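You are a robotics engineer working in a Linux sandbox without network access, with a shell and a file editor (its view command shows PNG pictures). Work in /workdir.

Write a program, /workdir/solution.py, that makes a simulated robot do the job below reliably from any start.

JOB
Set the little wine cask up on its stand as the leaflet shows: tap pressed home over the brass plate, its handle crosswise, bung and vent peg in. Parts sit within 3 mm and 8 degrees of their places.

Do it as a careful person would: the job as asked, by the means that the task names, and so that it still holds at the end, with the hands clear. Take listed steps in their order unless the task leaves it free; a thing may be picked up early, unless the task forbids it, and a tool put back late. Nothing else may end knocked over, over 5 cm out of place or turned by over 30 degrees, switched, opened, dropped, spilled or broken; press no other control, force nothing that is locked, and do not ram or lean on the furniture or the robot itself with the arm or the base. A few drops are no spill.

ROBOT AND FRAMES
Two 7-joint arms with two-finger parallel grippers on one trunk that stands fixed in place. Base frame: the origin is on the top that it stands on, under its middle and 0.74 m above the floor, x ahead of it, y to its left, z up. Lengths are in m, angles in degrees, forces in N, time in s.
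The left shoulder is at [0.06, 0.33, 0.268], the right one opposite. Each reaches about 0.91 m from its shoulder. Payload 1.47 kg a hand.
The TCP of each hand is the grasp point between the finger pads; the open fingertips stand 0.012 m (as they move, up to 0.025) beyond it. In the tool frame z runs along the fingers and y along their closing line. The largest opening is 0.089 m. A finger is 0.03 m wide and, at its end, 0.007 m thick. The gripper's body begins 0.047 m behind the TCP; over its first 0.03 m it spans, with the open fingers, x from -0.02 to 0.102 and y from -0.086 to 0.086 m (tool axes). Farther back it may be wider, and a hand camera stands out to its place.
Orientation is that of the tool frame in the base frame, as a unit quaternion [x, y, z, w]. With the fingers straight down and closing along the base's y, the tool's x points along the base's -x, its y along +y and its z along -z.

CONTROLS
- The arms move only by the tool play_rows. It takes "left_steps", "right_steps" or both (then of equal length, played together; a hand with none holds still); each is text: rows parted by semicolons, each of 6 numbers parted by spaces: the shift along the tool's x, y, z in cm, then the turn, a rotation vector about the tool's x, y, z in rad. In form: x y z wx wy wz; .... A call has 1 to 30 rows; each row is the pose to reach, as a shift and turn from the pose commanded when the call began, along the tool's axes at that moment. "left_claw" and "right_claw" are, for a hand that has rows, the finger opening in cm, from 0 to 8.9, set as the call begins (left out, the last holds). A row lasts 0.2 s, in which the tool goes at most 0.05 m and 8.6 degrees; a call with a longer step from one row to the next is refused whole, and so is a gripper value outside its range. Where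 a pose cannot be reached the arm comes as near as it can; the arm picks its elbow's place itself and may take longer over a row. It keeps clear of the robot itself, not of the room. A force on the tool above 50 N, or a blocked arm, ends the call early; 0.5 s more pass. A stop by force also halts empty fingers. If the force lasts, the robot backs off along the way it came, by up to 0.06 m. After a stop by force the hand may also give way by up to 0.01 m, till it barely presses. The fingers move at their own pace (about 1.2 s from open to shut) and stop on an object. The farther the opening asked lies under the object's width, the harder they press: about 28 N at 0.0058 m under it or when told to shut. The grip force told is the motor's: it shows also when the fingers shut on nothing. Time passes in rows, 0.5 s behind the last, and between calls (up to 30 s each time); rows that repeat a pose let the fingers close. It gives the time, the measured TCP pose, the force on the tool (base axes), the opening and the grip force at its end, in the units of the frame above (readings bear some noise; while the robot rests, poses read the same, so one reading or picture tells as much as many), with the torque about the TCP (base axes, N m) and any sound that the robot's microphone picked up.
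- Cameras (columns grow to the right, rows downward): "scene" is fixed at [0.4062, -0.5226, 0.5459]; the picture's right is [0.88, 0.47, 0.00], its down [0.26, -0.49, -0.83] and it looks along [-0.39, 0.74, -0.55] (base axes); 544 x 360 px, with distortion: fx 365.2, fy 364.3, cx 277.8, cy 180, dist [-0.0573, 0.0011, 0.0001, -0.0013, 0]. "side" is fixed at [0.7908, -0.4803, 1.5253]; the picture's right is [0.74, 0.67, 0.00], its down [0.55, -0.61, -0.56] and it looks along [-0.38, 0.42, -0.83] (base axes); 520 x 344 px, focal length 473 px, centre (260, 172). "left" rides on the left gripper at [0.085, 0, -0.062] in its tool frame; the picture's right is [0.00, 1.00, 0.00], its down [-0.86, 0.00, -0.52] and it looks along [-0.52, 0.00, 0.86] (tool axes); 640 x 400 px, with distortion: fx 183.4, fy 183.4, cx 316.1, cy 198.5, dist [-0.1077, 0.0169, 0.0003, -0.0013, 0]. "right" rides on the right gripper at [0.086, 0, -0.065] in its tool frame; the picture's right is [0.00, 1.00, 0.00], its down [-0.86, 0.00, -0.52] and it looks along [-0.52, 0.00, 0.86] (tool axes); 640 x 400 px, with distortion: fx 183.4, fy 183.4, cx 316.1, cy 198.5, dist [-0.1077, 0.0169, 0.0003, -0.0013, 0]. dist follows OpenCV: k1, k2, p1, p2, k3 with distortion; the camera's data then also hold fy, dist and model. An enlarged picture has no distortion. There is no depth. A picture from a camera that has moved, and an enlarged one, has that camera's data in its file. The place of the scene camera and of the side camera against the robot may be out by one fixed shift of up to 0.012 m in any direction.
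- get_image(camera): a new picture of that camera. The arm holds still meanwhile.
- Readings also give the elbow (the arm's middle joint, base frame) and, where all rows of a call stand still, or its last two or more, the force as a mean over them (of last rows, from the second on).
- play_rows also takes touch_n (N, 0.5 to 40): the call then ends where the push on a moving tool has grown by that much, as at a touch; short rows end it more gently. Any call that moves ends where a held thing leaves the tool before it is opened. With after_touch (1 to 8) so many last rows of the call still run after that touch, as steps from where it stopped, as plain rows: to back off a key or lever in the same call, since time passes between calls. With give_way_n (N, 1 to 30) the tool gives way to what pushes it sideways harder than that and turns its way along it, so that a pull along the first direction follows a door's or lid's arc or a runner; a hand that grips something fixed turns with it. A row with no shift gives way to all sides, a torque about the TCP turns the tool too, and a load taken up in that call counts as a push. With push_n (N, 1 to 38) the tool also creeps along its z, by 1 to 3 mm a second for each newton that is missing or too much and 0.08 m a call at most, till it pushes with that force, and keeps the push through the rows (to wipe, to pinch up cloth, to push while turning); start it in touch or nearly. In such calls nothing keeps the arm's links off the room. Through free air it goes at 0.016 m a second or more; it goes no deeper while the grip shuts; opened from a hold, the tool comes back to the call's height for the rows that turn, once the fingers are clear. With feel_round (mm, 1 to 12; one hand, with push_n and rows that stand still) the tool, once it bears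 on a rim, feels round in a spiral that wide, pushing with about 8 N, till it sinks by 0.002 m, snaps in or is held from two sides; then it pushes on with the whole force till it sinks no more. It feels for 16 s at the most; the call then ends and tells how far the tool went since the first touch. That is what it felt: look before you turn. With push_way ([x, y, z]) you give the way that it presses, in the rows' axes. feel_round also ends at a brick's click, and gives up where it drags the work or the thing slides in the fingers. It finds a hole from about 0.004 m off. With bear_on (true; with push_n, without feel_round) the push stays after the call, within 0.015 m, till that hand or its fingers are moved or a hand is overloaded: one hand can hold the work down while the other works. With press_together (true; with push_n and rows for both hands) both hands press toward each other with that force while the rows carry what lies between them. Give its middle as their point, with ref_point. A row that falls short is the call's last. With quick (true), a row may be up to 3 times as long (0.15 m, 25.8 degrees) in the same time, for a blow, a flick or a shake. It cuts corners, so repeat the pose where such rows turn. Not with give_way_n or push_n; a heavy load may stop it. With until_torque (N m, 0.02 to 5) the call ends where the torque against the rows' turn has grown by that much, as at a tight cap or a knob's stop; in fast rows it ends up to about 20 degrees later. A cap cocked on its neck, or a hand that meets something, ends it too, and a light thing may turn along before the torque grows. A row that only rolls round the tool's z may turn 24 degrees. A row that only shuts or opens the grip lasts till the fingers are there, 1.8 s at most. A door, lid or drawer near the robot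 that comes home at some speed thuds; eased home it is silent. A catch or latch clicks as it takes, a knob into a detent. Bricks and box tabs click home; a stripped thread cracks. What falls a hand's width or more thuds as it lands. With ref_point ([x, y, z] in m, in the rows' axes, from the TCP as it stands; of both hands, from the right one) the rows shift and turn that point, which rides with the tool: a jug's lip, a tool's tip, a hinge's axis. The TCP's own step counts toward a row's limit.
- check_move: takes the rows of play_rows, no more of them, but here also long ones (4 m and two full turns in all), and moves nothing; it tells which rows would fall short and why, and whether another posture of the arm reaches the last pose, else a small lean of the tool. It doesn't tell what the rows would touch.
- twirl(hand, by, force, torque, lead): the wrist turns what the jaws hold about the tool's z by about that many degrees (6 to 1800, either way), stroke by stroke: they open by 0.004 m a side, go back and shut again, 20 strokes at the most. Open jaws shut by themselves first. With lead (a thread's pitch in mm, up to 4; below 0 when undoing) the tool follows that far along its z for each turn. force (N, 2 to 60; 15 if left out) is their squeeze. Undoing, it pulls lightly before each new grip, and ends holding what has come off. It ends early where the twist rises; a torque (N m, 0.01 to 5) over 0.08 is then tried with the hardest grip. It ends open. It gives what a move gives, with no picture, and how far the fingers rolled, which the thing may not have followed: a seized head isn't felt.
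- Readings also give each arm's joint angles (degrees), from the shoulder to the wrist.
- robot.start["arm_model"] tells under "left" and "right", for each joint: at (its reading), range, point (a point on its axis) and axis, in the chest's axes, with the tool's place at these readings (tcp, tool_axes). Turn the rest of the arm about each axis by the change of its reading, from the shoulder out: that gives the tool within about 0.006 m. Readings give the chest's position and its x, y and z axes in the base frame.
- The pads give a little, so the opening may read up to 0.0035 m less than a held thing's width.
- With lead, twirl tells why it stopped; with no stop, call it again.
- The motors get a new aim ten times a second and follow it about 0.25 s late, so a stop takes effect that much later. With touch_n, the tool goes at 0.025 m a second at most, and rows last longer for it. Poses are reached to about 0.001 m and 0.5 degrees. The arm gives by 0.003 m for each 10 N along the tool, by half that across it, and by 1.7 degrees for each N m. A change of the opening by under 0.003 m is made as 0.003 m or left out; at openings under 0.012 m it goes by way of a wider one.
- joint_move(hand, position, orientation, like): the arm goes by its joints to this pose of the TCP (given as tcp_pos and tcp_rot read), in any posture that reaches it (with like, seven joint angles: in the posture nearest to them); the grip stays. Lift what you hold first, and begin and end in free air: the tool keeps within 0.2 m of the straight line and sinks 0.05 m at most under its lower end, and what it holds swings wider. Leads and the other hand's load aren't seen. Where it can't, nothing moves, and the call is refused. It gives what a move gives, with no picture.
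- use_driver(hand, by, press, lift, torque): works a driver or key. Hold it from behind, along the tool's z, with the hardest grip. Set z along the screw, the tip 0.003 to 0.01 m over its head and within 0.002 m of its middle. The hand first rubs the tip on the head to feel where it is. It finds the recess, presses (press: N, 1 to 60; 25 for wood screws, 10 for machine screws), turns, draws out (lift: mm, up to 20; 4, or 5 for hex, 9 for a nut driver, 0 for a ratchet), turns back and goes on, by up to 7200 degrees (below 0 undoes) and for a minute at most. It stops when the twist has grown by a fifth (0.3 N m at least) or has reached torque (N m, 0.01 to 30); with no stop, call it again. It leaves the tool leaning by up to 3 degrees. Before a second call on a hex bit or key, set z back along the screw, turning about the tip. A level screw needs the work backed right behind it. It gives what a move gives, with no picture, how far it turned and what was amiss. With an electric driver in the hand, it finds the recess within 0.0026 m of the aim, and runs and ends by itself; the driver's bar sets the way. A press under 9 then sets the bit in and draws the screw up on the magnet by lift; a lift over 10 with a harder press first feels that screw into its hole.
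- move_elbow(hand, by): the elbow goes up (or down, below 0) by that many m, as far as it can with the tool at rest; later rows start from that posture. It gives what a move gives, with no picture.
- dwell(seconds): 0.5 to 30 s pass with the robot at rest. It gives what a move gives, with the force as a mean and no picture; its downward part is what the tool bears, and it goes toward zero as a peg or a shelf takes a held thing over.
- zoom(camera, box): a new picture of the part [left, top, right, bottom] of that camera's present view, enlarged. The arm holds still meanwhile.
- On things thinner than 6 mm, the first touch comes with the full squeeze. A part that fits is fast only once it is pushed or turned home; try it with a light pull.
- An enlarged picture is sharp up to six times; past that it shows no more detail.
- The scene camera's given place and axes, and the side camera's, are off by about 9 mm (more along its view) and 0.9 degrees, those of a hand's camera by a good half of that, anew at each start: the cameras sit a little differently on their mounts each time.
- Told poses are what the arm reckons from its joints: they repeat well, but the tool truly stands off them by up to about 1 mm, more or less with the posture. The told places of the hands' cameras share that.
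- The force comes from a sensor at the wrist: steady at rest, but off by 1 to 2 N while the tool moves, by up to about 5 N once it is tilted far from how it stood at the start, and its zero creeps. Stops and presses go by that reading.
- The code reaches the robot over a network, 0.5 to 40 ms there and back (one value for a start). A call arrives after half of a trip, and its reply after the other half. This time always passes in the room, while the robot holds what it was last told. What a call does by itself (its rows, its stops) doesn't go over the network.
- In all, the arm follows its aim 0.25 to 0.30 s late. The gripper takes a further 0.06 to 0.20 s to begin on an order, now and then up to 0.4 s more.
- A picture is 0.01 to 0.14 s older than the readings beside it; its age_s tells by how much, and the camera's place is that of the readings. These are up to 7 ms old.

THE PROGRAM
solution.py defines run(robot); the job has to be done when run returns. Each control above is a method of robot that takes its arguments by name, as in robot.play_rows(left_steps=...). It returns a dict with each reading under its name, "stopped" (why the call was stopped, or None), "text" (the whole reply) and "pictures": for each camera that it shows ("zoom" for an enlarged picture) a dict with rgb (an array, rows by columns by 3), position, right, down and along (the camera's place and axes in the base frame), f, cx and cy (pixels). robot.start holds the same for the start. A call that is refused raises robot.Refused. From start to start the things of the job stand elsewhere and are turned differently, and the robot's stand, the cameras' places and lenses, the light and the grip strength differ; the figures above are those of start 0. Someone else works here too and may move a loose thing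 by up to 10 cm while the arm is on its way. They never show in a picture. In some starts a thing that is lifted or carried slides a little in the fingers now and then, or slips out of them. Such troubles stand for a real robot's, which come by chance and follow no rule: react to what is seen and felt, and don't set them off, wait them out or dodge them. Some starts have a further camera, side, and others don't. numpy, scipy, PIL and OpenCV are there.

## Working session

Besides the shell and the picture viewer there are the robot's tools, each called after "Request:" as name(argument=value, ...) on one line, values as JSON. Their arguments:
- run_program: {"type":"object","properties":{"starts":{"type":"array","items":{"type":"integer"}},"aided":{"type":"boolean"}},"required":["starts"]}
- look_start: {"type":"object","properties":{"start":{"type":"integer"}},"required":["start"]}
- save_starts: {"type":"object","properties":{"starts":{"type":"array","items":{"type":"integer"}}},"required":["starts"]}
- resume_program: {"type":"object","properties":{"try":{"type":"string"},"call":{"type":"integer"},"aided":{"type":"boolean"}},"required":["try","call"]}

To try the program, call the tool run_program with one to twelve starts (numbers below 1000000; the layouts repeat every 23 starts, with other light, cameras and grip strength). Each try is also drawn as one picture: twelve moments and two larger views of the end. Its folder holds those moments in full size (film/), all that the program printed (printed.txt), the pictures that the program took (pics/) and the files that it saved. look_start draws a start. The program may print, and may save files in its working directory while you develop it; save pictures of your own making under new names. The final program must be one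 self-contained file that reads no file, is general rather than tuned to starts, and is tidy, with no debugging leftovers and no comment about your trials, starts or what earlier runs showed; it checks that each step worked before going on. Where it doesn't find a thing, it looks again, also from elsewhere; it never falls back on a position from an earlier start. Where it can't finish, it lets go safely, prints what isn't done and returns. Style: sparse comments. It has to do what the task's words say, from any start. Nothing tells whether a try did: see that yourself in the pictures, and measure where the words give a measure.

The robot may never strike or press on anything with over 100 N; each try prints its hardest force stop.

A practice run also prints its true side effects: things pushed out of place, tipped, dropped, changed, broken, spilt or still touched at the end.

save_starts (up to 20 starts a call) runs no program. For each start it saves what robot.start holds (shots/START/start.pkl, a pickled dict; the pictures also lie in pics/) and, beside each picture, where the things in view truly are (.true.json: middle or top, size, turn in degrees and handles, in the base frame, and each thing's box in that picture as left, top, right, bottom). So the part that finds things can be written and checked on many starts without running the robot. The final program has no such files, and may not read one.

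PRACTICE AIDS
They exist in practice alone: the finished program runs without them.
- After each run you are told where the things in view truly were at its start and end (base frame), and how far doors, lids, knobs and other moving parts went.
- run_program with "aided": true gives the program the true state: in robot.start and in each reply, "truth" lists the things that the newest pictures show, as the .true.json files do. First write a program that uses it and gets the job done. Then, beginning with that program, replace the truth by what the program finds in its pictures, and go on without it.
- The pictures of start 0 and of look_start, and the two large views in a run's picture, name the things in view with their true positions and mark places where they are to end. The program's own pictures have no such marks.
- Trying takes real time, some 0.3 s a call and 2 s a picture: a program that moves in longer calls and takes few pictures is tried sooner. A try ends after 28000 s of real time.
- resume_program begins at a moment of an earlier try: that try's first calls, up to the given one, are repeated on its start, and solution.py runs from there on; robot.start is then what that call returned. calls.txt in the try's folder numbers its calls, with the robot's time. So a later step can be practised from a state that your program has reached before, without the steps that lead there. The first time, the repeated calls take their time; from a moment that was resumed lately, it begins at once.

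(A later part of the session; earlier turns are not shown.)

```bash
cd /workdir; cat dev/p5_job.py
```

```text
ON_BENCH = spread(2, 2, 0.4, 0.2, 0.2, 2)
SEATED = spread(1.5, 1.5, 1.5, 1.5, 1.5, 1.5)
PARK = {"left": hanging((0.3, 0.6, 0.25), 90), "right": hanging((0.33, -0.15, 0.25), 0)}
GOOD_MATCH, SURE_MATCH = 0.6, 0.8


class Part:
    """A thing whose pose is kept relative to what carries it, and how it stands and is gripped before it is fitted."""

    def __init__(self, shape, period=180, rest=np.eye(4), grasp=None, width=0.0, spare=0.012, hover=0.07, yaw=90):
        self.shape, self.period, self.rest, self.yaw = shape, period, rest, yaw
        self.grasp, self.width, self.spare, self.hover = grasp, width, spare, hover
        self.carrier = self.local = self.taken_from = None

    @property
    def pose(self):
        return self.local if self.carrier is None else self.carrier.pose @ self.local

    def put(self, pose, carrier=None):
        self.carrier, self.local = carrier, pose if carrier is None else inv(carrier.pose) @ pose

    @property
    def corners(self):
        return apply(self.pose, self.shape.corners)


class Job:
    def __init__(self, robot):
        readings = dict(robot.start)
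        self.left, self.right = Arm(robot, "left", readings), Arm(robot, "right", readings)
        self.base, self.rack, self.tray = Part(BASE, 360), Part(RACK, yaw=-90), Part(TRAY)
        self.saddles = [Part(SADDLE, grasp=hanging((0, 0, 0.042), 0, -12), width=0.012, spare=0.02, yaw=-90)
                        for _ in SLOTS]
        self.rail = Part(RAIL, grasp=hanging((0, 0, 0.029), 0, 8), width=0.012, spare=0.014, hover=0.1)
        self.cask = Part(CASK, rest=shift(0, 0, 0.058), grasp=hanging((0, 0, 0.077), -90), width=0.054, spare=0.024,
                         hover=0.06)
        self.tap = Part(TAP, 360, shift(0, 0, 0.0305) @ turn(Y, 2),
                        hanging((0, 0, -0.006), -10, 14) @ shift(0.005, 0, -0.025), 0.018, 0.011, 0.05)
        self.handle, self.bung, self.peg = (
            Part(shape, period, shift(0, 0, 0.018), hanging((0, 0, 0.0025 + fingertip(width)), 0), width)
            for shape, period, width in ((HANDLE, 180, 0.03), (BUNG, 1, 0.026), (PEG, 1, 0.013)))
        self.parts = [self.base, self.rack, self.tray, *self.saddles, self.rail, self.cask,
                      self.tap, self.handle, self.bung, self.peg]
        front, rear = self.saddles
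        self.places = {front: (self.base, flat(SLOTS[1] * MM, 0, 0.005, -90)),
                       rear: (self.base, flat(SLOTS[0] * MM, 0, 0.005, -90)),
                       self.rail: (self.base, shift(-0.025, 0, 0.027)),
                       self.cask: (self.base, shift(-0.025, 0, 0.104)),
                       self.tap: (self.cask, shift(0.096, 0, -0.02)),
                       self.handle: (self.tap, shift(0, 0, 0.012)),
                       self.bung: (self.cask, shift(0, 0, 0.052)),
                       self.peg: (self.bung, shift(0, 0, 0.012))}

    def place(self, part):
        host, local = self.places[part]
        return host.pose @ local

    def offset(self, part):
        """How far a part is from its place, in the place's axes."""
        return (inv(self.place(part)) @ part.pose)[:3, 3]

    def in_place(self, part):
        distance, angle = apart(self.place(part), facing(part.pose, bearing(self.place(part)), part.period))
        return part.carrier is self.places[part][0] and distance < 2.3 * MM and angle < 5

    def others(self, part):
        return [(p.shape, p.pose) for p in self.parts if p is not part and p.local is not None]

    def measure(self, arm, part, sigma, shape=None, yaws=(0,)):
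        """Refits a part in a close-up; the match, or 0 where it doesn't show as expected."""
        shape, others = shape or part.shape, self.others(part)
        view = arm.close_up(apply(part.pose, shape.corners), 0.004 + 2 * max(sigma[:3]))
        for scale in (1, 2.5):
            T, quality = max((fit([view], shape, part.pose @ turn(Z, yaw), sigma * scale, others) for yaw in yaws),
                             key=lambda found: support([view], shape, found[0], others))
            if quality >= GOOD_MATCH:
                part.put(T, part.carrier)
                return quality
        return 0

    def spot(self, view, part, centre, radius, sigma=ON_BENCH):
        """Poses at which a picture seems to show a part, the likeliest first."""
        found = [fit([view], part.shape, T, sigma, self.others(part))
                 for T in candidates(view, part.shape, part.rest, centre, radius, max(part.period, 15))]
        twins = [T for shape, T in self.others(part) if shape is part.shape]
        return [facing(T, part.yaw, part.period) for T, quality in sorted(found, key=lambda f: -f[1])
                if quality > 0.45 and all(apart(T, twin)[0] > 0.02 for twin in twins)]

    def go(self, arm, T):
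        """Up, over the things in the way, and down to T."""
        way = np.linspace([arm.pose[:2, 3], T[:2, 3]], arm.halfway(T)[:2], 15).reshape(-1, 2)
        below = max(0.025, arm.pose[2, 3] - arm.load.corners[:, 2].min()) if arm.load else 0.025
        height = below + 0.03
        for part in self.parts:
            if part.local is not None and not any(p is arm.load for p in (part, part.carrier)):
                P = part.corners
                gap = norm(P[:, None, :2] - way, axis=2).min(1)
                height = max(height, *(P[:, 2] + np.where(gap < 0.1, below + 0.02, np.where(gap < 0.15, -0.02, -1))))
        if arm.pose[2, 3] < height - 0.003:
            arm.rise(height - arm.pose[2, 3])
        arm.travel(raised(T, max(0, height - T[2, 3])))
        if height > T[2, 3]:
            arm.move(T)

    def park(self, arm):
        if apart(arm.pose, PARK[arm.side])[0] > 0.01:
            self.go(arm, PARK[arm.side])

    def sightings(self, arm, part, centre, radius):
        """Likely poses of a part, from one viewpoint after another."""
        side = 1 if arm is self.left else -1
        for dx, dy, yaw in ((0, 0, 0), (0, 0.04, 60), (0.04, -0.05, -50), (0.03, 0.08, 10)):
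            spot = np.clip(centre[0] + dx - 0.03, 0.2 if centre[1] > 0.2 else 0.14, 0.33), centre[1] + side * dy, 0.23
            if attempt(self.go, arm, hanging(spot, yaw if arm is self.right else 60 + yaw / 2)):
                yield from self.spot(arm.look(), part, centre, radius)[:2]

    def locate(self, arm, part, viewpoint, region=None):
        """Measures a part from viewpoint, a pose in the part's frame; looks round where it isn't as last seen."""
        known = [] if part.local is None else [part.pose]
        centre, radius = (part.pose[:2, 3], 0.14) if known else region
        last, best = part.local, (0, None)
        sigma = ON_BENCH if part.carrier is None else SEATED
        for k, guess in enumerate(chain(known, self.sightings(arm, part, centre, radius))):
            part.put(guess, part.carrier)
            quality = attempt(self.go, arm, guess @ viewpoint) and self.measure(arm, part, sigma)
            if quality > best[0]:
                best = quality, part.local
            part.local = last
            if quality >= SURE_MATCH or (best[0] and k):
                break
        if not best[0]:
            raise Trouble(f"the {part.shape.name} was not found")
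        part.local = best[1]
        if apart(arm.pose, part.pose @ viewpoint)[0] > 0.015:
            self.go(arm, part.pose @ viewpoint)
            if not self.measure(arm, part, sigma):
                raise Trouble(f"the {part.shape.name} is no longer where it was")

    def calibrate(self, arm, yaws):
        """Finds how the hand camera really sits, from views of the base all round."""
        base, sightings = self.base, []
        for yaw, z in zip(yaws, (0.12, 0.19, 0.12, 0.16)):
            self.go(arm, hanging((*base.pose[:2, 3], z), yaw) @ shift(-0.055, 0, 0))
            view = arm.close_up(apply(base.pose, BASE.points), 0.015)
            T, quality = fit([view], BASE, base.pose, spread(8, 8, 8, 0.5, 0.5, 1))
            if quality >= GOOD_MATCH:
                sightings.append((view, T))
        if len(sightings) >= 3:
            mount, T, misfit = camera_mount(sightings, BASE)
            if misfit < 0.7 * MM:
                arm.mount[:], arm.calibrated = mount, True
                return base.put(T)
        base.local = None
        raise Trouble(f"the {arm.side} camera's views of the base disagree")

    def survey(self):
        self.left.travel(PARK["left"])
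        for arm, yaws in ((self.right, (-60, 20, 100, 180)), (self.left, (150, 90, 20, -45))):
            if self.base.local is None:
                self.right.travel(hanging((0.16, 0, 0.22), 0) @ shift(*np.random.uniform(-0.02, 0.02, 2)))
                found = self.spot(self.right.look(), self.base, (0.2, 0.08), 0.25, spread(3, 3, 8, 0.5, 0.5, 2))
                if not found:
                    raise Trouble("the base was not found")
                self.base.put(found[0])
            if not arm.calibrated:
                self.park(self.left if arm is self.right else self.right)
                self.calibrate(arm, yaws)
        self.park(self.left)
        arm = self.right
        self.go(arm, hanging((0.16, 0, 0.22), 0))
        view = arm.look()
        for part, centre, radius in ((self.rack, (0.18, -0.05), 0.25), (self.rail, (0.2, -0.05), 0.25)):
            found = self.spot(view, part, centre, radius) or list(islice(self.sightings(arm, part, centre, radius), 1))
            if not found:
                raise Trouble(f"the {part.shape.name} was not found")
            part.put(found[0])
            if part is self.rack:
                for saddle, side in zip(self.saddles, (1, -1)):
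                    saddle.put(part.pose @ shift(0, side * 0.035, 0))

    def take(self, arm, part):
        """Finds a part and grips it."""
        arm.grip(part.width + part.spare)
        self.locate(arm, part, raised(part.grasp, part.hover), ((0.08, 0.13), 0.16))
        goal = part.pose @ part.grasp
        arm.move(raised(goal, part.hover / 2))
        arm.move(goal, 0.005, touch_n=5)
        if apart(arm.pose, goal)[0] > 0.005:
            raise Trouble(f"the fingers did not get round the {part.shape.name}")
        arm.grip(0)
        if not -0.004 < arm.opening - part.width < 0.002:
            arm.grip(part.width + part.spare)
            raise Trouble(f"the {part.shape.name} is not square between the fingers")
        slip = untwist(inv(goal) @ arm.pose) * (1, 0, 1, 0, 1, 0)
        part.taken_from = part.pose
        part.put(arm.pose @ inv(part.grasp @ twist(slip)), arm)
        arm.load = part

    def fetch(self, arm, part, above):
        """Brings a part to a spot near its place, given in the place's axes."""
        if arm.load is not part:
            self.take(arm, part)
            arm.rise(0.025, 0.003)
        self.go(arm, self.place(part) @ shift(*above) @ inv(part.local))
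        self.check_hold(arm)

    def check_hold(self, arm):
        """Refits the held part, which can only slide and turn along the pads."""
        closing = abs(arm.load.local[1, :3]) > 0.7
        sigma = spread(*np.where(closing, 0.3, 2.2), *np.where(closing, 2, 0.4))
        if arm.load is self.tap:
            sigma[5] = np.radians(2)
        if not self.measure(arm, arm.load, sigma, yaws=range(-12, 13, 4) if arm.load is self.tap else (0,)):
            raise Trouble(f"the {arm.load.shape.name} has shifted in the fingers")

    def let_go(self, arm, rise):
        part = arm.unload(self.places[arm.load][0])
        arm.grip(part.width + part.spare)
        arm.rise(rise)

    def check_base(self, arm):
        """Refits the base from where the hand is, or finds it anew; tells whether it lay as expected."""
        if self.measure(arm, self.base, ON_BENCH):
            return True
        self.locate(arm, self.base, hanging((-0.025, 0, 0.26), -90))
        return False

    def lower(self, arm, part, depth):
        """Sets the held part down into its place, which it enters at depth above it."""
        def goal(height):
            return raised(self.place(part) @ inv(part.local), height)
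        arm.move(goal(depth + 0.003))
        arm.tare()
        arm.move(goal(-0.003), 0.0015, touch_n=3)
        self.check_hold(arm)
        for _ in range(2):
            if self.offset(part)[2] > 0.004:
                down = (inv(arm.aim)[:3, :3] @ -Z).tolist()
                arm.play([arm.aim] * 5, push_n=10, feel_round=2, push_way=down)
                self.check_hold(arm)
        if self.offset(part)[2] > 0.004:
            arm.move(goal(depth + 0.02), 0.005)
            raise Trouble(f"the {part.shape.name} did not go in")
        self.press(arm, goal(0)[2, 3], 7, 12)

    def press(self, arm, level, light, firm):
        """Pushes down till the tool is at that level under the light force, or bears the firm one; then eases off."""
        anchor = arm.pose
        for _ in range(40):
            force, left = arm.force[2], arm.pose[2, 3] - level
            if force >= firm or (force >= light and left < 0.7 * MM) or left < -0.004:
                break
            arm.lean(np.clip((firm - force) / 3, 1, 2) * MM, anchor)
        for _ in range(6):
            if arm.force[2] > 3:
                arm.lean(-min(3, (arm.force[2] - 2) / 3) * MM, anchor)

    def set_on_base(self, part):
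        """Fits a saddle, the rail or the cask."""
        arm = self.right
        depth = {SADDLE: 0.015, RAIL: 0.03, CASK: 0.004}[part.shape]
        while True:
            self.fetch(arm, part, (0, 0, depth + 0.035))
            if self.check_base(arm):
                break
        self.lower(arm, part, depth)
        self.let_go(arm, part.hover)
        if not (self.measure(arm, self.base, ON_BENCH) and self.measure(arm, part, SEATED) and self.in_place(part)):
            raise Trouble(f"the {part.shape.name} does not sit right")

    def make_room(self):
        """Slides the stand out by its rail where the left hand could not work between the tap and its own column."""
        def room(T):
            tcp = apply(T, (0.11, 0, 0))[:2]
            camera = tcp + 0.11 * (T @ turn(Z, -10))[:2, 0]
            return min(norm(tcp - self.left.column) - 0.131, norm(camera - self.left.column) - 0.08)
        arm, base = self.right, self.base
        if room(base.pose) > 0.008:
            return
        self.take(arm, self.rail)
        by = next((d for d in np.arange(0.01, 0.12, 0.002) if room(shift(d) @ base.pose) > 0.014), 0.12)
        arm.move(shift(by) @ arm.aim, 0.003, touch_n=15)
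        base.put(self.rail.pose @ inv(self.places[self.rail][1]))
        self.measure(arm, base, ON_BENCH)
        arm.move(self.place(self.rail) @ inv(self.rail.local), 0.002)
        self.let_go(arm, self.rail.hover)
        if not (self.measure(arm, base, ON_BENCH) and room(base.pose) > 0.008):
            raise Trouble("the stand did not slide far enough")
        for part in *self.saddles, self.rail:
            self.measure(arm, part, SEATED)

    def find_tray(self):
        self.locate(self.left, self.tray, hanging((0, -0.02, 0.16), -30), ((0.2, 0.45), 0.2))
        for part, x in ((self.tap, -0.08), (self.handle, -0.025), (self.bung, 0.03), (self.peg, 0.08)):
            part.put(self.tray.pose @ shift(x, 0, 0) @ part.rest)

    def brace(self):
        """Sets the right fingers just behind the cask's rear rim."""
        arm, cask = self.right, self.cask
        if norm(self.left.pose[:2, 3] - cask.pose[:2, 3]) < 0.25:
            self.park(self.left)
        self.locate(arm, cask, raised(cask.grasp, cask.hover))
        brace = cask.pose @ hanging((-0.0707, 0, -0.02), 180, 10) @ shift(0.015, 0, -fingertip(0.065))
        back = shift(*-0.02 * cask.pose[:3, 0]) @ brace
        arm.grip(0.065)
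        self.go(arm, raised(back, 0.1))
        arm.move(back, 0.01, touch_n=5)
        arm.move(brace, 0.005)

    def unbrace(self):
        arm = self.right
        arm.move(shift(*-0.012 * self.cask.pose[:3, 0]) @ arm.aim, 0.004)
        arm.rise(0.1)

    def squeeze(self, step, anchor):
        """Moves the hands toward each other along the cask, keeping the right one at anchor; tells the force."""
        left, right, axis = self.left, self.right, self.cask.pose[:3, 0]
        drift = np.clip((right.pose - anchor)[:3, 3] @ axis, -MM, MM)
        goals = shift(*-(step + drift) * axis) @ left.aim, shift(*(step - drift) * axis) @ right.aim
        stopped = left.call("play_rows", **left.rows([goals[0]] * 2), **right.rows([goals[1]] * 2))["stopped"]
        left.aim, right.aim = (left.pose, right.pose) if stopped else goals
        return left.force @ axis

    def see_head(self):
        arm, cask = self.left, self.cask
        self.go(arm, cask.pose @ hanging((0.125, 0, 0.05), -10, 10))
        if not self.measure(arm, cask, spread(1.5, 1.5, 1, 1, 0.2, 0.2), HEAD):
            raise Trouble("the tap hole was not seen")

    def insert_tap(self):
        arm, tap = self.left, self.tap

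        def goal(gap, dy=0, dz=0):
            return self.place(tap) @ shift(gap, dy * MM, dz * MM) @ inv(tap.local)
        if arm.load is not tap:
            arm.grip(tap.width + tap.spare)
            self.see_head()
        self.fetch(arm, tap, (0.028, 0, 0.001))
        for miss in ((0, 0), (0, 0), (0, 1.3), (0, -1.3), (1.3, 0), (-1.3, 0)):
            arm.move(goal(0.016, *miss), 0.005)
            arm.move(goal(-0.002, *miss), 0.001, touch_n=4)
            if self.offset(tap)[0] < 0.006:
                arm.unload(self.cask)
                return arm.grip(0.026)
            arm.move(goal(0.028), 0.003)
            self.check_hold(arm)
        raise Trouble("the tap did not enter its hole")

    def drive_tap(self):
        """Presses the tap home with the edge of the shut left fingers, against the right hand."""
        arm, tap, axis = self.left, self.tap, self.cask.pose[:3, 0]
        push = tap.pose @ hanging((0.009, 0, -0.002), -10, 10) @ shift(0.015, 0, -fingertip(0))
        if apart(arm.pose, push)[0] > 0.04:
            self.go(arm, shift(*0.015 * axis) @ push)
        arm.move(shift(*0.005 * axis) @ push, 0.005)
        arm.grip(0)
        arm.tare()
        arm.move(shift(*-0.005 * axis) @ push, 0.001, touch_n=3)
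        anchor, force = self.right.pose, 0
        for _ in range(24):
            if "snap" in arm.heard or force > 45 or (arm.pose - push)[:3, 3] @ axis < -0.012:
                break
            force = self.squeeze(min(1.5, max(0.7, (46 - force) / 5)) * MM, anchor)
        for _ in range(10):
            if force < 3:
                break
            force = self.squeeze(-min(4, max(1, force / 2.5)) * MM, anchor)
        arm.move(shift(*0.005 * axis) @ arm.aim, 0.004)
        arm.rise(0.05)

    def set_tap(self):
        arm, tap = self.left, self.tap
        arm.heard = ""
        self.brace()
        try:
            if tap.carrier is not self.cask:
                self.insert_tap()
            self.drive_tap()
        finally:
            self.unbrace()
        if "snap" not in arm.heard:
            raise Trouble("the tap did not snap home")
        tap.put(self.place(tap), self.cask)
        arm.grip(0.03)
        self.measure(arm, self.cask, spread(1.5, 1.5, 1, 0.2, 0.2, 0.2), HEAD)
        if not (self.measure(arm, tap, spread(1, 0.4, 0.4, 2, 1, 1)) and self.in_place(tap)):
            raise Trouble("the tap does not sit right")

    def centre_cask(self):
        """Slides the cask back by its lugs if it has shifted on its saddles."""
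        arm, cask = self.right, self.cask
        for _ in range(3):
            self.park(self.left)
            self.locate(arm, cask, raised(cask.grasp, cask.hover))
            T = cask.pose
            self.measure(arm, self.base, ON_BENCH)
            cask.put(T, self.base)
            if abs(self.offset(cask)[0]) < 1.1 * MM and self.in_place(cask):
                break
            self.take(arm, cask)
            goal = self.place(cask)
            goal[2, 3] = cask.pose[2, 3] + 0.5 * MM
            arm.move(goal @ inv(cask.local), 0.001)
            self.let_go(arm, cask.hover)
        self.park(arm)

    def see_host(self, part):
        """Measures the part that is to take this one, with the left hand's camera."""
        arm, host = self.left, self.places[part][0]
        T = self.place(part)
        self.go(arm, flat(*T[:3, 3], bearing(self.cask.pose)) @ hanging((-0.01, 0, 0.08), 0))
        if host is not self.cask:
            self.measure(arm, self.cask, SEATED * 0.7, HEAD if host is self.tap else CASK)
        if not self.measure(arm, host, SEATED if host is self.cask else spread(0.7, 0.7, 0.3, 1, 0.5, 0.5)):
            raise Trouble(f"the {host.shape.name} was not seen")

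    def feed(self, part, depth, stop, limit):
        """Lowers a small part in steps till it is stop above its place or meets that force; tells the height left."""
        arm = self.left
        arm.move(self.place(part) @ shift(0, 0, depth + 0.002) @ inv(part.local), 0.005)
        arm.nudge(0 * Z)
        arm.tare()
        for height in np.r_[np.arange(depth, stop + MM, -0.002), stop]:
            arm.play([self.place(part) @ shift(0, 0, height) @ inv(part.local)] * 3)
            if arm.force[2] > limit:
                arm.nudge(Z * (arm.force[2] / 3 + 0.5) * MM)
                break
        self.check_hold(arm)
        return self.offset(part)[2]

    def bring(self, part, depth, stop, limit, entered):
        arm = self.left
        for k in range(4):
            if arm.load is not part or k == 2:
                self.see_host(part)
            self.fetch(arm, part, (0, 0, depth + 0.006))
            if self.feed(part, depth, stop, limit) < entered:
                return
            arm.move(self.place(part) @ shift(0, 0, depth + 0.006) @ inv(part.local), 0.003)
        raise Trouble(f"the {part.shape.name} did not enter its hole")

    def check_fitted(self, part):
        arm = self.left
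        part.put(self.place(part), self.places[part][0])
        self.go(arm, flat(*part.pose[:3, 3], bearing(self.cask.pose)) @ hanging((0.01, 0, 0.08), 0))
        if not (self.measure(arm, part, spread(0.5, 0.5, 2, 0.5, 0.5, 6 * (part is self.handle))) and self.in_place(part)):
            raise Trouble(f"the {part.shape.name} does not sit right")

    def set_handle(self):
        """The handle sits loosely, and a push on the tap would tip the cask: it is let go just above its seat."""
        arm, handle = self.left, self.handle
        self.bring(handle, 0.016, 0.001, 1.2, 0.005)
        self.let_go(arm, 0.05)
        self.check_fitted(handle)

    def set_plug(self, part):
        """Starts the bung or the vent peg in its hole and presses it down with the shut fingers."""
        arm = self.left
        depth, top = -part.shape.corners[:, 2].min(), part.shape.corners[:, 2].max()
        self.bring(part, depth, 0.002, 8 if part is self.bung else 4, depth - 0.002)
        arm.unload(self.places[part][0])
        arm.grip(part.width + 0.008)
        above = hanging((0, 0, top + fingertip(0)), 0)
        arm.move(raised(part.pose @ above, 0.005))
        arm.grip(0)
        arm.tare()
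        arm.move(raised(self.place(part) @ above, -0.002), 0.0015, touch_n=3)
        self.press(arm, (self.place(part) @ above)[2, 3], 25 if part is self.bung else 12, 44)
        arm.rise(0.034, 0.008)
        arm.grip(0.03)
        self.check_fitted(part)

    def steps(self):
        return [("looking round", self.survey),
                *((f"{which} saddle in its slot", partial(self.set_on_base, saddle))
                  for which, saddle in zip(("front", "rear"), self.saddles)),
                ("rail in the saddles", partial(self.set_on_base, self.rail)),
                ("room at the tap's end", self.make_room),
                ("cask on the saddles", partial(self.set_on_base, self.cask)),
                ("finding the fittings", self.find_tray),
                ("tap pressed home", self.set_tap),
                ("cask in the middle", self.centre_cask),
                ("handle in the tap", self.set_handle),
                ("bung in", partial(self.set_plug, self.bung)),
                ("vent peg in", partial(self.set_plug, self.peg)),
                ("last look at the cask", self.centre_cask)]


def run(robot):
    job = Job(robot)
    steps = job.steps()
    for k, (name, step) in enumerate(steps):
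        for _ in range(3):
            try:
                step()
                break
            except Trouble as trouble:
                print(f"{name}: {trouble}")
        else:
            print("Not done:", "; ".join(name for name, _ in steps[k:]))
            break
    for arm in job.left, job.right:
        attempt(job.park, arm)
```

```bash
cd /workdir; cat dev/dbg.py dev/res.py dev/lib.py build.sh ev.py sl.sh; cat mont.py; ls runs/021 | head; ls runs/021/* | head -40; cat dev/t7.py
```

```text
# ---------------- development hooks (not part of the final program) ----------------
import pickle, base64, time as _time
np.set_printoptions(precision=2, suppress=True, linewidth=200)
_n = [0]
def fmt(T): return '(%.1f %.1f %.1f | yaw %.2f tilt %.2f)' % (*(T[:3, 3] * 1000), bearing(T), tilt(T))
def tw(T):
    v = untwist(T); return '[%.2f %.2f %.2f | %.2f %.2f %.2f]' % (*(v[:3] * 1000), *np.degrees(v[3:]))
def log(*a):
    with open('log.txt', 'a') as f: print(*a, file=f)
_call = Arm.call
def _logged(self, control, **args):
    try:
        r = _call(self, control, **args)
    except Exception as e:
        if 'left the fingers' in str(e): _n[0] += 1
        log('   EXC #%d' % _n[0], self.side, control, fmt(self.pose), str(e)[:300], '|', str(self.readings.get('stopped'))[:100], self.heard); raise
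    _n[0] += 1
    if control in ('zoom', 'get_image'): return r
    o = {k: v for k, v in args.items() if not k.endswith('steps') and k not in ('hand', 'like', 'orientation', 'position')}
    log('   #%d t=%.1f' % (_n[0], r['time']), self.side[0], control[:5], o, fmt(self.pose), 'F', self.read('ft_force'), 'M', self.read('wrist_torque'),
        'op %.1f/%.0fN' % (self.opening * 1000, self.read('grip_force')), r.get('stopped') or '',
        self.read('joint angles').round(0) if control == 'joint_move' else '')
    if r.get('heard'): log('      HEARD', r['heard'])
    for k in ('short', 'felt', 'slid'):
        if k in r['text']:
            i = r['text'].index(k); log('      text:', r['text'][max(0, i - 100):i + 160].replace('\n', ' / ')); break
    return r
Arm.call = _logged
_view = View.__init__
def _keep(self, picture, *a, **k):
    _view(self, picture, *a, **k); self.picture = picture; self.n = _n[0]
View.__init__ = _keep
_fit = fit
_k = [0]
def fit(views, shape, T, sigma, others=()):
    found, m = _fit(views, shape, T, sigma, others)
    _k[0] += 1
    log('  fit%03d' % _k[0], shape.name, 'views', [v.n for v in views], fmt(found), 'm %.2f' % m, 'moved', tw(inv(T) @ found))
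    for j, v in enumerate(views[-2:]):
        im = np.ascontiguousarray(np.asarray(v.picture['rgb'])[:, :, ::-1]).copy()
        uv, n = v.trace(shape, found, others)[:2]
        if len(uv):
            o, st = v.nearest_edges(uv, n, 2)
            for u, a, b in zip(uv, o, st):
                cv2.circle(im, tuple(int(round(c * 16)) for c in u), 16, (0, 255, 0) if abs(a) < 1.2 and b > .3 else (255, 0, 255), -1, cv2.LINE_AA, 4)
        cv2.putText(im, '%d %s %.2f' % (_k[0], shape.name, m), (5, 392), 0, .6, (0, 255, 255), 2)
        cv2.imwrite('fit%03d_%d.jpg' % (_k[0], j), im, [1, 88])
    with open('fits.pkl', 'ab') as f:
        pickle.dump((_k[0], [(v.n, v.mount.copy(), v.tool, v.opening) for v in views], shape.name, T, sigma, [(s.name, P) for s, P in others], found, m), f)
    return found, m

def _wrap(name):
    f = getattr(Job, name)
    def g(self, *a, **k):
        label = ' '.join(x.shape.name for x in a if isinstance(x, Part))
        log('>>', name, label, '#%d' % _n[0])
        try:
            return f(self, *a, **k)
        except Trouble as e:
            log('!!', name, e); raise
        finally:
            if name in _STEPS:
                log('== after', name, label, '#%d' % _n[0], *['%s %s' % (p.shape.name, tw(inv(self.place(p)) @ p.pose)) for p in self.places if p.carrier is self.places[p][0] and (not label or p in a)])
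                _save(self)
    setattr(Job, name, g)
def _save(job):
    ix = lambda c: None if c is None else c.side if isinstance(c, Arm) else job.parts.index(c)
    pickle.dump((job.left.mount, job.right.mount, [(ix(p.carrier), p.local) for p in job.parts]), open('state%d.pkl' % _n[0], 'wb'))
_STEPS = ('survey', 'set_on_base', 'make_room', 'find_tray', 'set_tap', 'centre_cask', 'set_handle', 'set_plug')
for _name in _STEPS + ('take', 'lower', 'brace', 'insert_tap', 'drive_tap', 'feed', 'calibrate', 'locate'):
    if hasattr(Job, _name): _wrap(_name)
_cm = camera_mount
def camera_mount(*a):
    r = _cm(*a); log('  mount', tw(r[0]), fmt(r[1]), 'misfit %.2f' % (r[2] * 1000)); return r


def resume(robot, start, statefile):
    st = pickle.load(open(f'/workdir/shots/{start}/start.pkl', 'rb'))
    now = dict(robot.start)
    class R: pass
    r = R(); r.start = st
    job = Job(r)
    for a in (job.left, job.right):
        a.robot = robot; a.readings.update({k: v for k, v in now.items() if k != 'pictures'}); a.aim = a.pose; a.calibrated = True
    mL, mR, poses = pickle.load(open(statefile, 'rb'))
    job.left.mount[:], job.right.mount[:] = mL, mR
    for p, (c, T) in zip(job.parts, poses):
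        p.local = T; p.carrier = None if c is None else getattr(job, c) if isinstance(c, str) else job.parts[c]
        if isinstance(c, str): p.carrier.load = p
    return job
import sys,json,glob,os,time
sys.path.insert(0,'/workdir')
from mont import mont
for _f in ('p1_geo','p2_shapes','p3_vision','p4_arm'): exec(compile(open(f'/workdir/dev/{_f}.py').read(),_f,'exec'))
np.set_printoptions(precision=4,suppress=True,linewidth=150)
def load(f):
    d=json.load(open(f[:-4]+'.json')); d['rgb']=cv2.imread(f)[:,:,::-1].copy(); return d
CAM={'left':(0.085,-0.062),'right':(0.086,-0.065)}
def vw(f,mount,opening=None,hand='right'):
    v=View(load(f),mount); v.rgb=load(f)['rgb']
    if opening is not None:
        C=shift(CAM[hand][0],0,CAM[hand][1]); C[:3,:3]=np.array([[0,1,0],[-.857,0,-.515],[-.515,0,.857]]).T
        v.tool=v.told@inv(C); v.hand=[(make_gripper(opening),v.tool)]
    return v
def draw(v,items,others=(),sc=1):
    im=cv2.resize(v.rgb,None,fx=sc,fy=sc,interpolation=cv2.INTER_CUBIC)
    for s,T in items:
        uv,n=v.trace(s,T,others)[:2]
        if not len(uv): continue
        o,st=v.nearest_edges(uv,n,2)
        for u,a,b in zip(uv,o,st):
            cv2.circle(im,tuple(int(round(((c+0.5)*sc-0.5)*16)) for c in u),16,(0,255,0) if abs(a)<1.2 and b>.3 else (255,0,255),-1,cv2.LINE_AA,4)
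    return im
def fmt(T): return '(%.1f %.1f %.1f | yaw %.2f tilt %.2f)'%(*(T[:3,3]*1000),bearing(T),tilt(T))
def fitdims(make,g0,views,T,sigma,others=(),gs=1.0,reaches=(8,6,4,3,2,2,2)):
    g=np.array(g0,float); g0=g.copy(); T0=T
    for reach in reaches:
        s=make(g); rows=[]
        alts=[make(g+np.eye(len(g))[k]*1e-3) for k in range(len(g))]
        for v in views:
            eye=apply(inv(T),v.pose[:3,3]); P,D=s.edges(eye)
            uv,n,part=v.trace(s,T,others)
            if not len(uv): continue
            alluv=v.project(apply(T,P)); idx=[np.argmin(norm(alluv-u,axis=1)) for u in uv]
            Jg=[]
            for a in alts:
                Q=a.edges(eye)[0]
                Jg.append(((v.project(apply(T,Q[idx]))-uv)*n).sum(1)/1e-3*gs if len(Q)==len(P) else np.zeros(len(uv)))
            rows.append(np.column_stack([*v.nearest_edges(uv,n,reach),np.einsum('ni,nij->nj',n,part)*sigma,np.array(Jg).T]))
        rows=np.vstack(rows); o,st,J=rows[:,0],rows[:,1],rows[:,2:]; x=np.zeros(J.shape[1])
        so=np.r_[np.divide(untwist(inv(T0)@T),sigma,out=np.zeros(6),where=sigma>0),(g-g0)/gs]
        for wd in (1,.6,.4,.4):
            w=st**2/(1+((o-J@x)/(wd*reach))**2)**2
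            x=np.linalg.solve(J.T@(J*w[:,None])+np.eye(len(x)),J.T@(w*o)-so)
        T=T@twist(x[:6]*sigma); g=g+x[6:]*gs
    return g,T
import pickle
def fits(run):
    """all logged fits of a run: k -> dict"""
    calls=[l.split() for l in open(f'{run}/calls.txt')]
    ns=[int(c[0]) for c in calls if c[-1] in('zoom','get_image')]
    files=sorted(f for f in glob.glob(f'{run}/pics/*.png') if not os.path.basename(f).startswith('000'))
    assert len(ns)==len(files),(len(ns),len(files))
    fn=dict(zip(ns,files)); out={}
    with open(f'{run}/fits.pkl','rb') as f:
        while True:
            try: k,vs,name,T,sigma,others,found,m=pickle.load(f)
            except EOFError: break
            out[k]=dict(k=k,vs=vs,name=name,T=T,sigma=sigma,others=others,found=found,m=m,files=[fn.get(v[0]) for v in vs])
    return out
SHAPES={s.name:s for s in globals().values() if isinstance(s,Shape)}
def views_of(d):
    out=[]
    for (n,mount,tool,opening),f in zip(d['vs'],d['files']):
        p=load(f); v=View(p,mount,tool,opening); v.rgb=p['rgb']; out.append(v)
    return out
def others_of(d): return [(SHAPES[n],P) for n,P in d['others']]
def tw(T):
    v = untwist(T); return '[%.2f %.2f %.2f | %.2f %.2f %.2f]' % (*(v[:3] * 1000), *np.degrees(v[3:]))
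#!/bin/bash
# usage: build.sh final | dev [extra files]
cd /workdir/dev
if [ "$1" = final ]; then cat p[1-9]_*.py > ../solution.py
elif [ "$1" = dev ]; then shift; cat p[1-9]_*.py dbg.py "$@" > ../solution.py
fi
python3 -m py_compile ../solution.py && wc -l ../solution.py
"""summary of disturbances / troubles per try"""
import sys,re,glob,os
for run in sorted(sum([glob.glob(f'runs/{a}_start*') for a in sys.argv[1:]],[]),key=lambda r:(r[5:8],int(r.split('start')[1]))):
    if not os.path.exists(run+'/log.txt'): continue
    L=open(run+'/log.txt').read().split('\n'); out=[]; held={'l':False,'r':False}; last=None; n=0
    for l in L:
        m=re.match(r'\s+#(\d+) t=(\S+) (\w) .*op (\S+)/(\d+)N',l)
        if m: held[m[3]]=float(m[4])>5 and int(m[5])>10; last=m[3]; n=m[1]
        m=re.match(r'\s+fit(\d+) (.*) views.* m (\S+) moved \[(.*) \| (.*)\]',l)
        if m and last and held[last] and m[2] not in('base','cask head'):
            t=[float(x) for x in m[4].split()]; r=[float(x) for x in m[5].split()]
            if max(map(abs,t))>2 or max(map(abs,r))>3 or float(m[3])<0.65: out.append(f'   #{n} fit{m[1]} in hand {m[2]} m{m[3]} {t} {r}')
        if 'EXC' in l or l.startswith('!! set') or l.startswith('!! sur') or l.startswith('!! cen') or l.startswith('!! make') or l.startswith('!! find') or 'passed its limit' in l or 'thud' in l.lower(): out.append('   #%s '%n+l.strip()[:170])
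    print(run,'calls',n); print('\n'.join(out[:12])) if out else None
#!/bin/bash
# short log
sed -E "s/(right|left)_claw/claw/; s/'push_way': \[[^]]*\]//; s/stopped in row ([0-9]+) \([a-z]+ hand\): the force on the tool changed.*/TOUCH \1/; s/([0-9]\.[0-9]{2})[0-9]{6,}/\1/g; s/play_ \{\}/play/; s/ +/ /g" "$@" | cut -c1-230
import sys,numpy as np
from PIL import Image
def mont(ims,cols,scale=1.0,out='m.png'):
    ims=[Image.open(i).convert('RGB') if isinstance(i,str) else (Image.fromarray(i) if isinstance(i,np.ndarray) else i) for i in ims]
    ims=[i.resize((int(i.width*scale),int(i.height*scale)),Image.LANCZOS) for i in ims]
    w=max(i.width for i in ims);h=max(i.height for i in ims)
    M=Image.new('RGB',(w*cols,h*((len(ims)+cols-1)//cols)))
    for k,i in enumerate(ims): M.paste(i,(k%cols*w,k//cols*h))
    M.save(out)
if __name__=='__main__':
    mont(sys.argv[4:],int(sys.argv[2]),float(sys.argv[3]),sys.argv[1])
# in-hand fits: compare estimators
from lib import *
import re
def held(run):
    L=open(run+'/log.txt').read().split('\n'); seen=set(); F=fits(run); out=[]
    for k,d in F.items():
        n,mount,tool,op=d['vs'][0]
        if tool is None or n in seen or d['name'] not in('saddle','rail','cask','tap','handle','bung','vent peg'): continue
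        if min(d['sigma'][:3])>0.31e-3 or max(d['sigma'][:3])<2.1e-3: continue
        seen.add(n); out.append(d)
    return out
name=sys.argv[1]; ims=[]
for run in sorted(glob.glob('/workdir/runs/021_start*')):
    for d in held(run):
        if d['name']!=name: continue
        vs=views_of(d); o=others_of(d); S=SHAPES[name]; T0=d['T']
        if name=='tap': T0=T0@turn(Z,12)
        s=''
        for sx in (2.2,0.8):
            sg=d['sigma'].copy(); k=np.argmax(sg[:2]); sg[k]=sx*MM
            res=[]
            for dz in (0,5,10,15):
                for yaw in (range(-12,13,4) if name=='tap' else (0,)):
                    T,m=fit(vs,S,raised(T0,-dz*MM)@turn(Z,yaw),sg,o); res.append((support(vs,S,T,o),m,dz,T))
            res.sort(key=lambda r:-r[0]); b=res[0]
            alt=[r for r in res if apart(r[3],b[3])[0]>2*MM]
            s+=' || %.0f m%.2f %s alt %.0f'%(b[0],b[1],tw(inv(T0)@b[3]),alt[0][0] if alt else -99)
        print(run[-7:],d['k'],s)
        ims.append(draw(vs[0],[(S,b[3])],o)[60:340,170:470])
mont(ims[:24],6,0.85,'/workdir/m.png')ls: cannot access 'runs/021': No such file or directory
ls: cannot access 'runs/021/*': No such file or directory
```

View /workdir/start0/pics/000_scene.png

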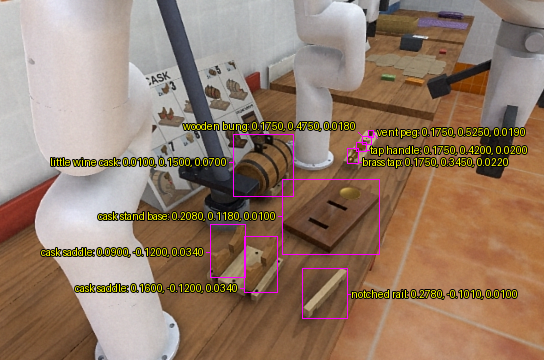

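```bash
cd /workdir; ls runs; grep -l "left the fingers" runs/*/log.txt; for f in $(grep -l "left the fingers" runs/*/log.txt); do echo == $f; grep -n -B8 -A3 "EXC.*left the fingers" $f | ./sl.sh | head -40; done
```

```text
003_start6
004_start6
005_start6
006_start6
007_start0
008_start0
009_start4
010_start4
011_start6
012_start6
013_start6
014_start6
015_start22
016_start6
017_start6
018_start6
019_start0
019_start1
019_start2
019_start3
020_start0
020_start1
020_start2
020_start3
020_start4
020_start5
021_start0
021_start1
021_start10
021_start11
021_start12
021_start13
021_start14
021_start3
021_start4
021_start7
021_start8
021_start9
runs/020_start1/log.txt
runs/021_start3/log.txt
== runs/020_start1/log.txt
46- #28 t=50.0 r play_ {'claw': 3.2} (160.1 0.3 219.6 | yaw -0.11 tilt 179.77) F [-0.2 -0.4 0.1] M [ 0.07 -0.02 0. ] op 32.0/0N 
47->> locate saddle #28
48- #29 t=52.4 r joint {} (160.9 -119.6 111.8 | yaw -89.70 tilt 167.90) F [ 0. -0.4 -0.1] M [0.05 0. 0. ] op 32.0/0N [ 46. -31. 23. 162. 8. 58. 150.]
49- fit021 saddle views [30] (160.2 -120.1 -0.1 | yaw -89.89 tilt 0.08) m 0.86 moved [0.37 -0.42 -0.16 | 0.01 -0.05 -0.24]
50- #31 t=53.5 r play (160.4 -120.1 76.4 | yaw -89.61 tilt 167.83) F [ 0. -0.4 0.1] M [0.07 0. 0. ] op 32.0/0N 
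51- #32 t=55.8 r play_ {'touch_n': 5} (160.2 -120.4 42.3 | yaw -89.61 tilt 167.83) F [0.1 0.1 0.9] M [0.01 0.02 0. ] op 32.0/0N TOUCH 7
52- #33 t=57.4 r play_ {'claw': 0} (160.2 -120.2 42.6 | yaw -90.09 tilt 167.91) F [-0.6 0.3 1.5] M [ 0.04 -0.03 0.02] op 12.0/28N 
53- #34 t=59.7 r play (160.3 -120.2 67.7 | yaw -90.09 tilt 167.91) F [-0.4 -0.2 -0.4] M [ 0.03 -0.05 0.01] op 12.0/28N 
54: EXC #35 right play_rows (159.8 -120.6 130.7 | yaw -90.10 tilt 167.99) the saddle left the fingers | stopped in row 4 (right hand): the held thing left the tool; the commanded pose is now the measured 
55-!! set_on_base the saddle left the fingers
56-== after set_on_base saddle #35
57->> set_on_base saddle #35
== runs/021_start3/log.txt
127- fit040 rail views [88] (130.5 -116.3 0.0 | yaw 89.50 tilt 0.00) m 0.79 moved [1.83 1.16 0.03 | -0.00 -0.00 0.96]
128- #89 t=141.7 r joint {} (291.4 -136.7 128.6 | yaw 84.40 tilt 171.88) F [ 0.1 0.3 -0.1] M [-0.05 0.03 0. ] op 25.9/0N [ 21. -21. 23. 153. 3. 53. -45.]
129- fit041 rail views [90] (291.2 -136.7 -0.1 | yaw 84.29 tilt 0.05) m 0.98 moved [0.05 -0.18 -0.11 | 0.01 0.02 0.00]
130- #91 t=143.0 r play (290.7 -136.9 78.9 | yaw 84.24 tilt 171.88) F [0.1 0.1 0. ] M [-0.03 0.02 0. ] op 25.9/0N 
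131- #92 t=145.6 r play_ {'touch_n': 5} (290.8 -136.5 28.6 | yaw 84.23 tilt 171.96) F [0.2 0.1 0. ] M [-0.02 0.03 -0.01] op 25.9/0N 
132- #93 t=147.2 r play_ {'claw': 0} (290.7 -136.6 28.5 | yaw 84.23 tilt 171.96) F [0.1 0.1 0.2] M [-0.04 0.06 -0.02] op 11.9/28N 
133- #94 t=149.5 r play (290.8 -136.4 54.0 | yaw 84.23 tilt 171.96) F [ 0. 0.1 -0.5] M [-0.03 0.02 -0.01] op 11.9/28N 
134- #95 t=150.9 r play (290.5 -136.6 121.7 | yaw 84.24 tilt 171.88) F [ 0.1 0.1 -0.5] M [-0.02 0.02 0.01] op 11.9/28N 
135: EXC #96 right joint_move (283.4 -18.4 135.9 | yaw 78.00 tilt 172.27) the rail left the fingers | stopped (right hand): the held thing left the tool; the commanded pose is now the measured one thud
136-!! set_on_base the rail left the fingers
137-== after set_on_base rail #96
138->> set_on_base rail #96
```

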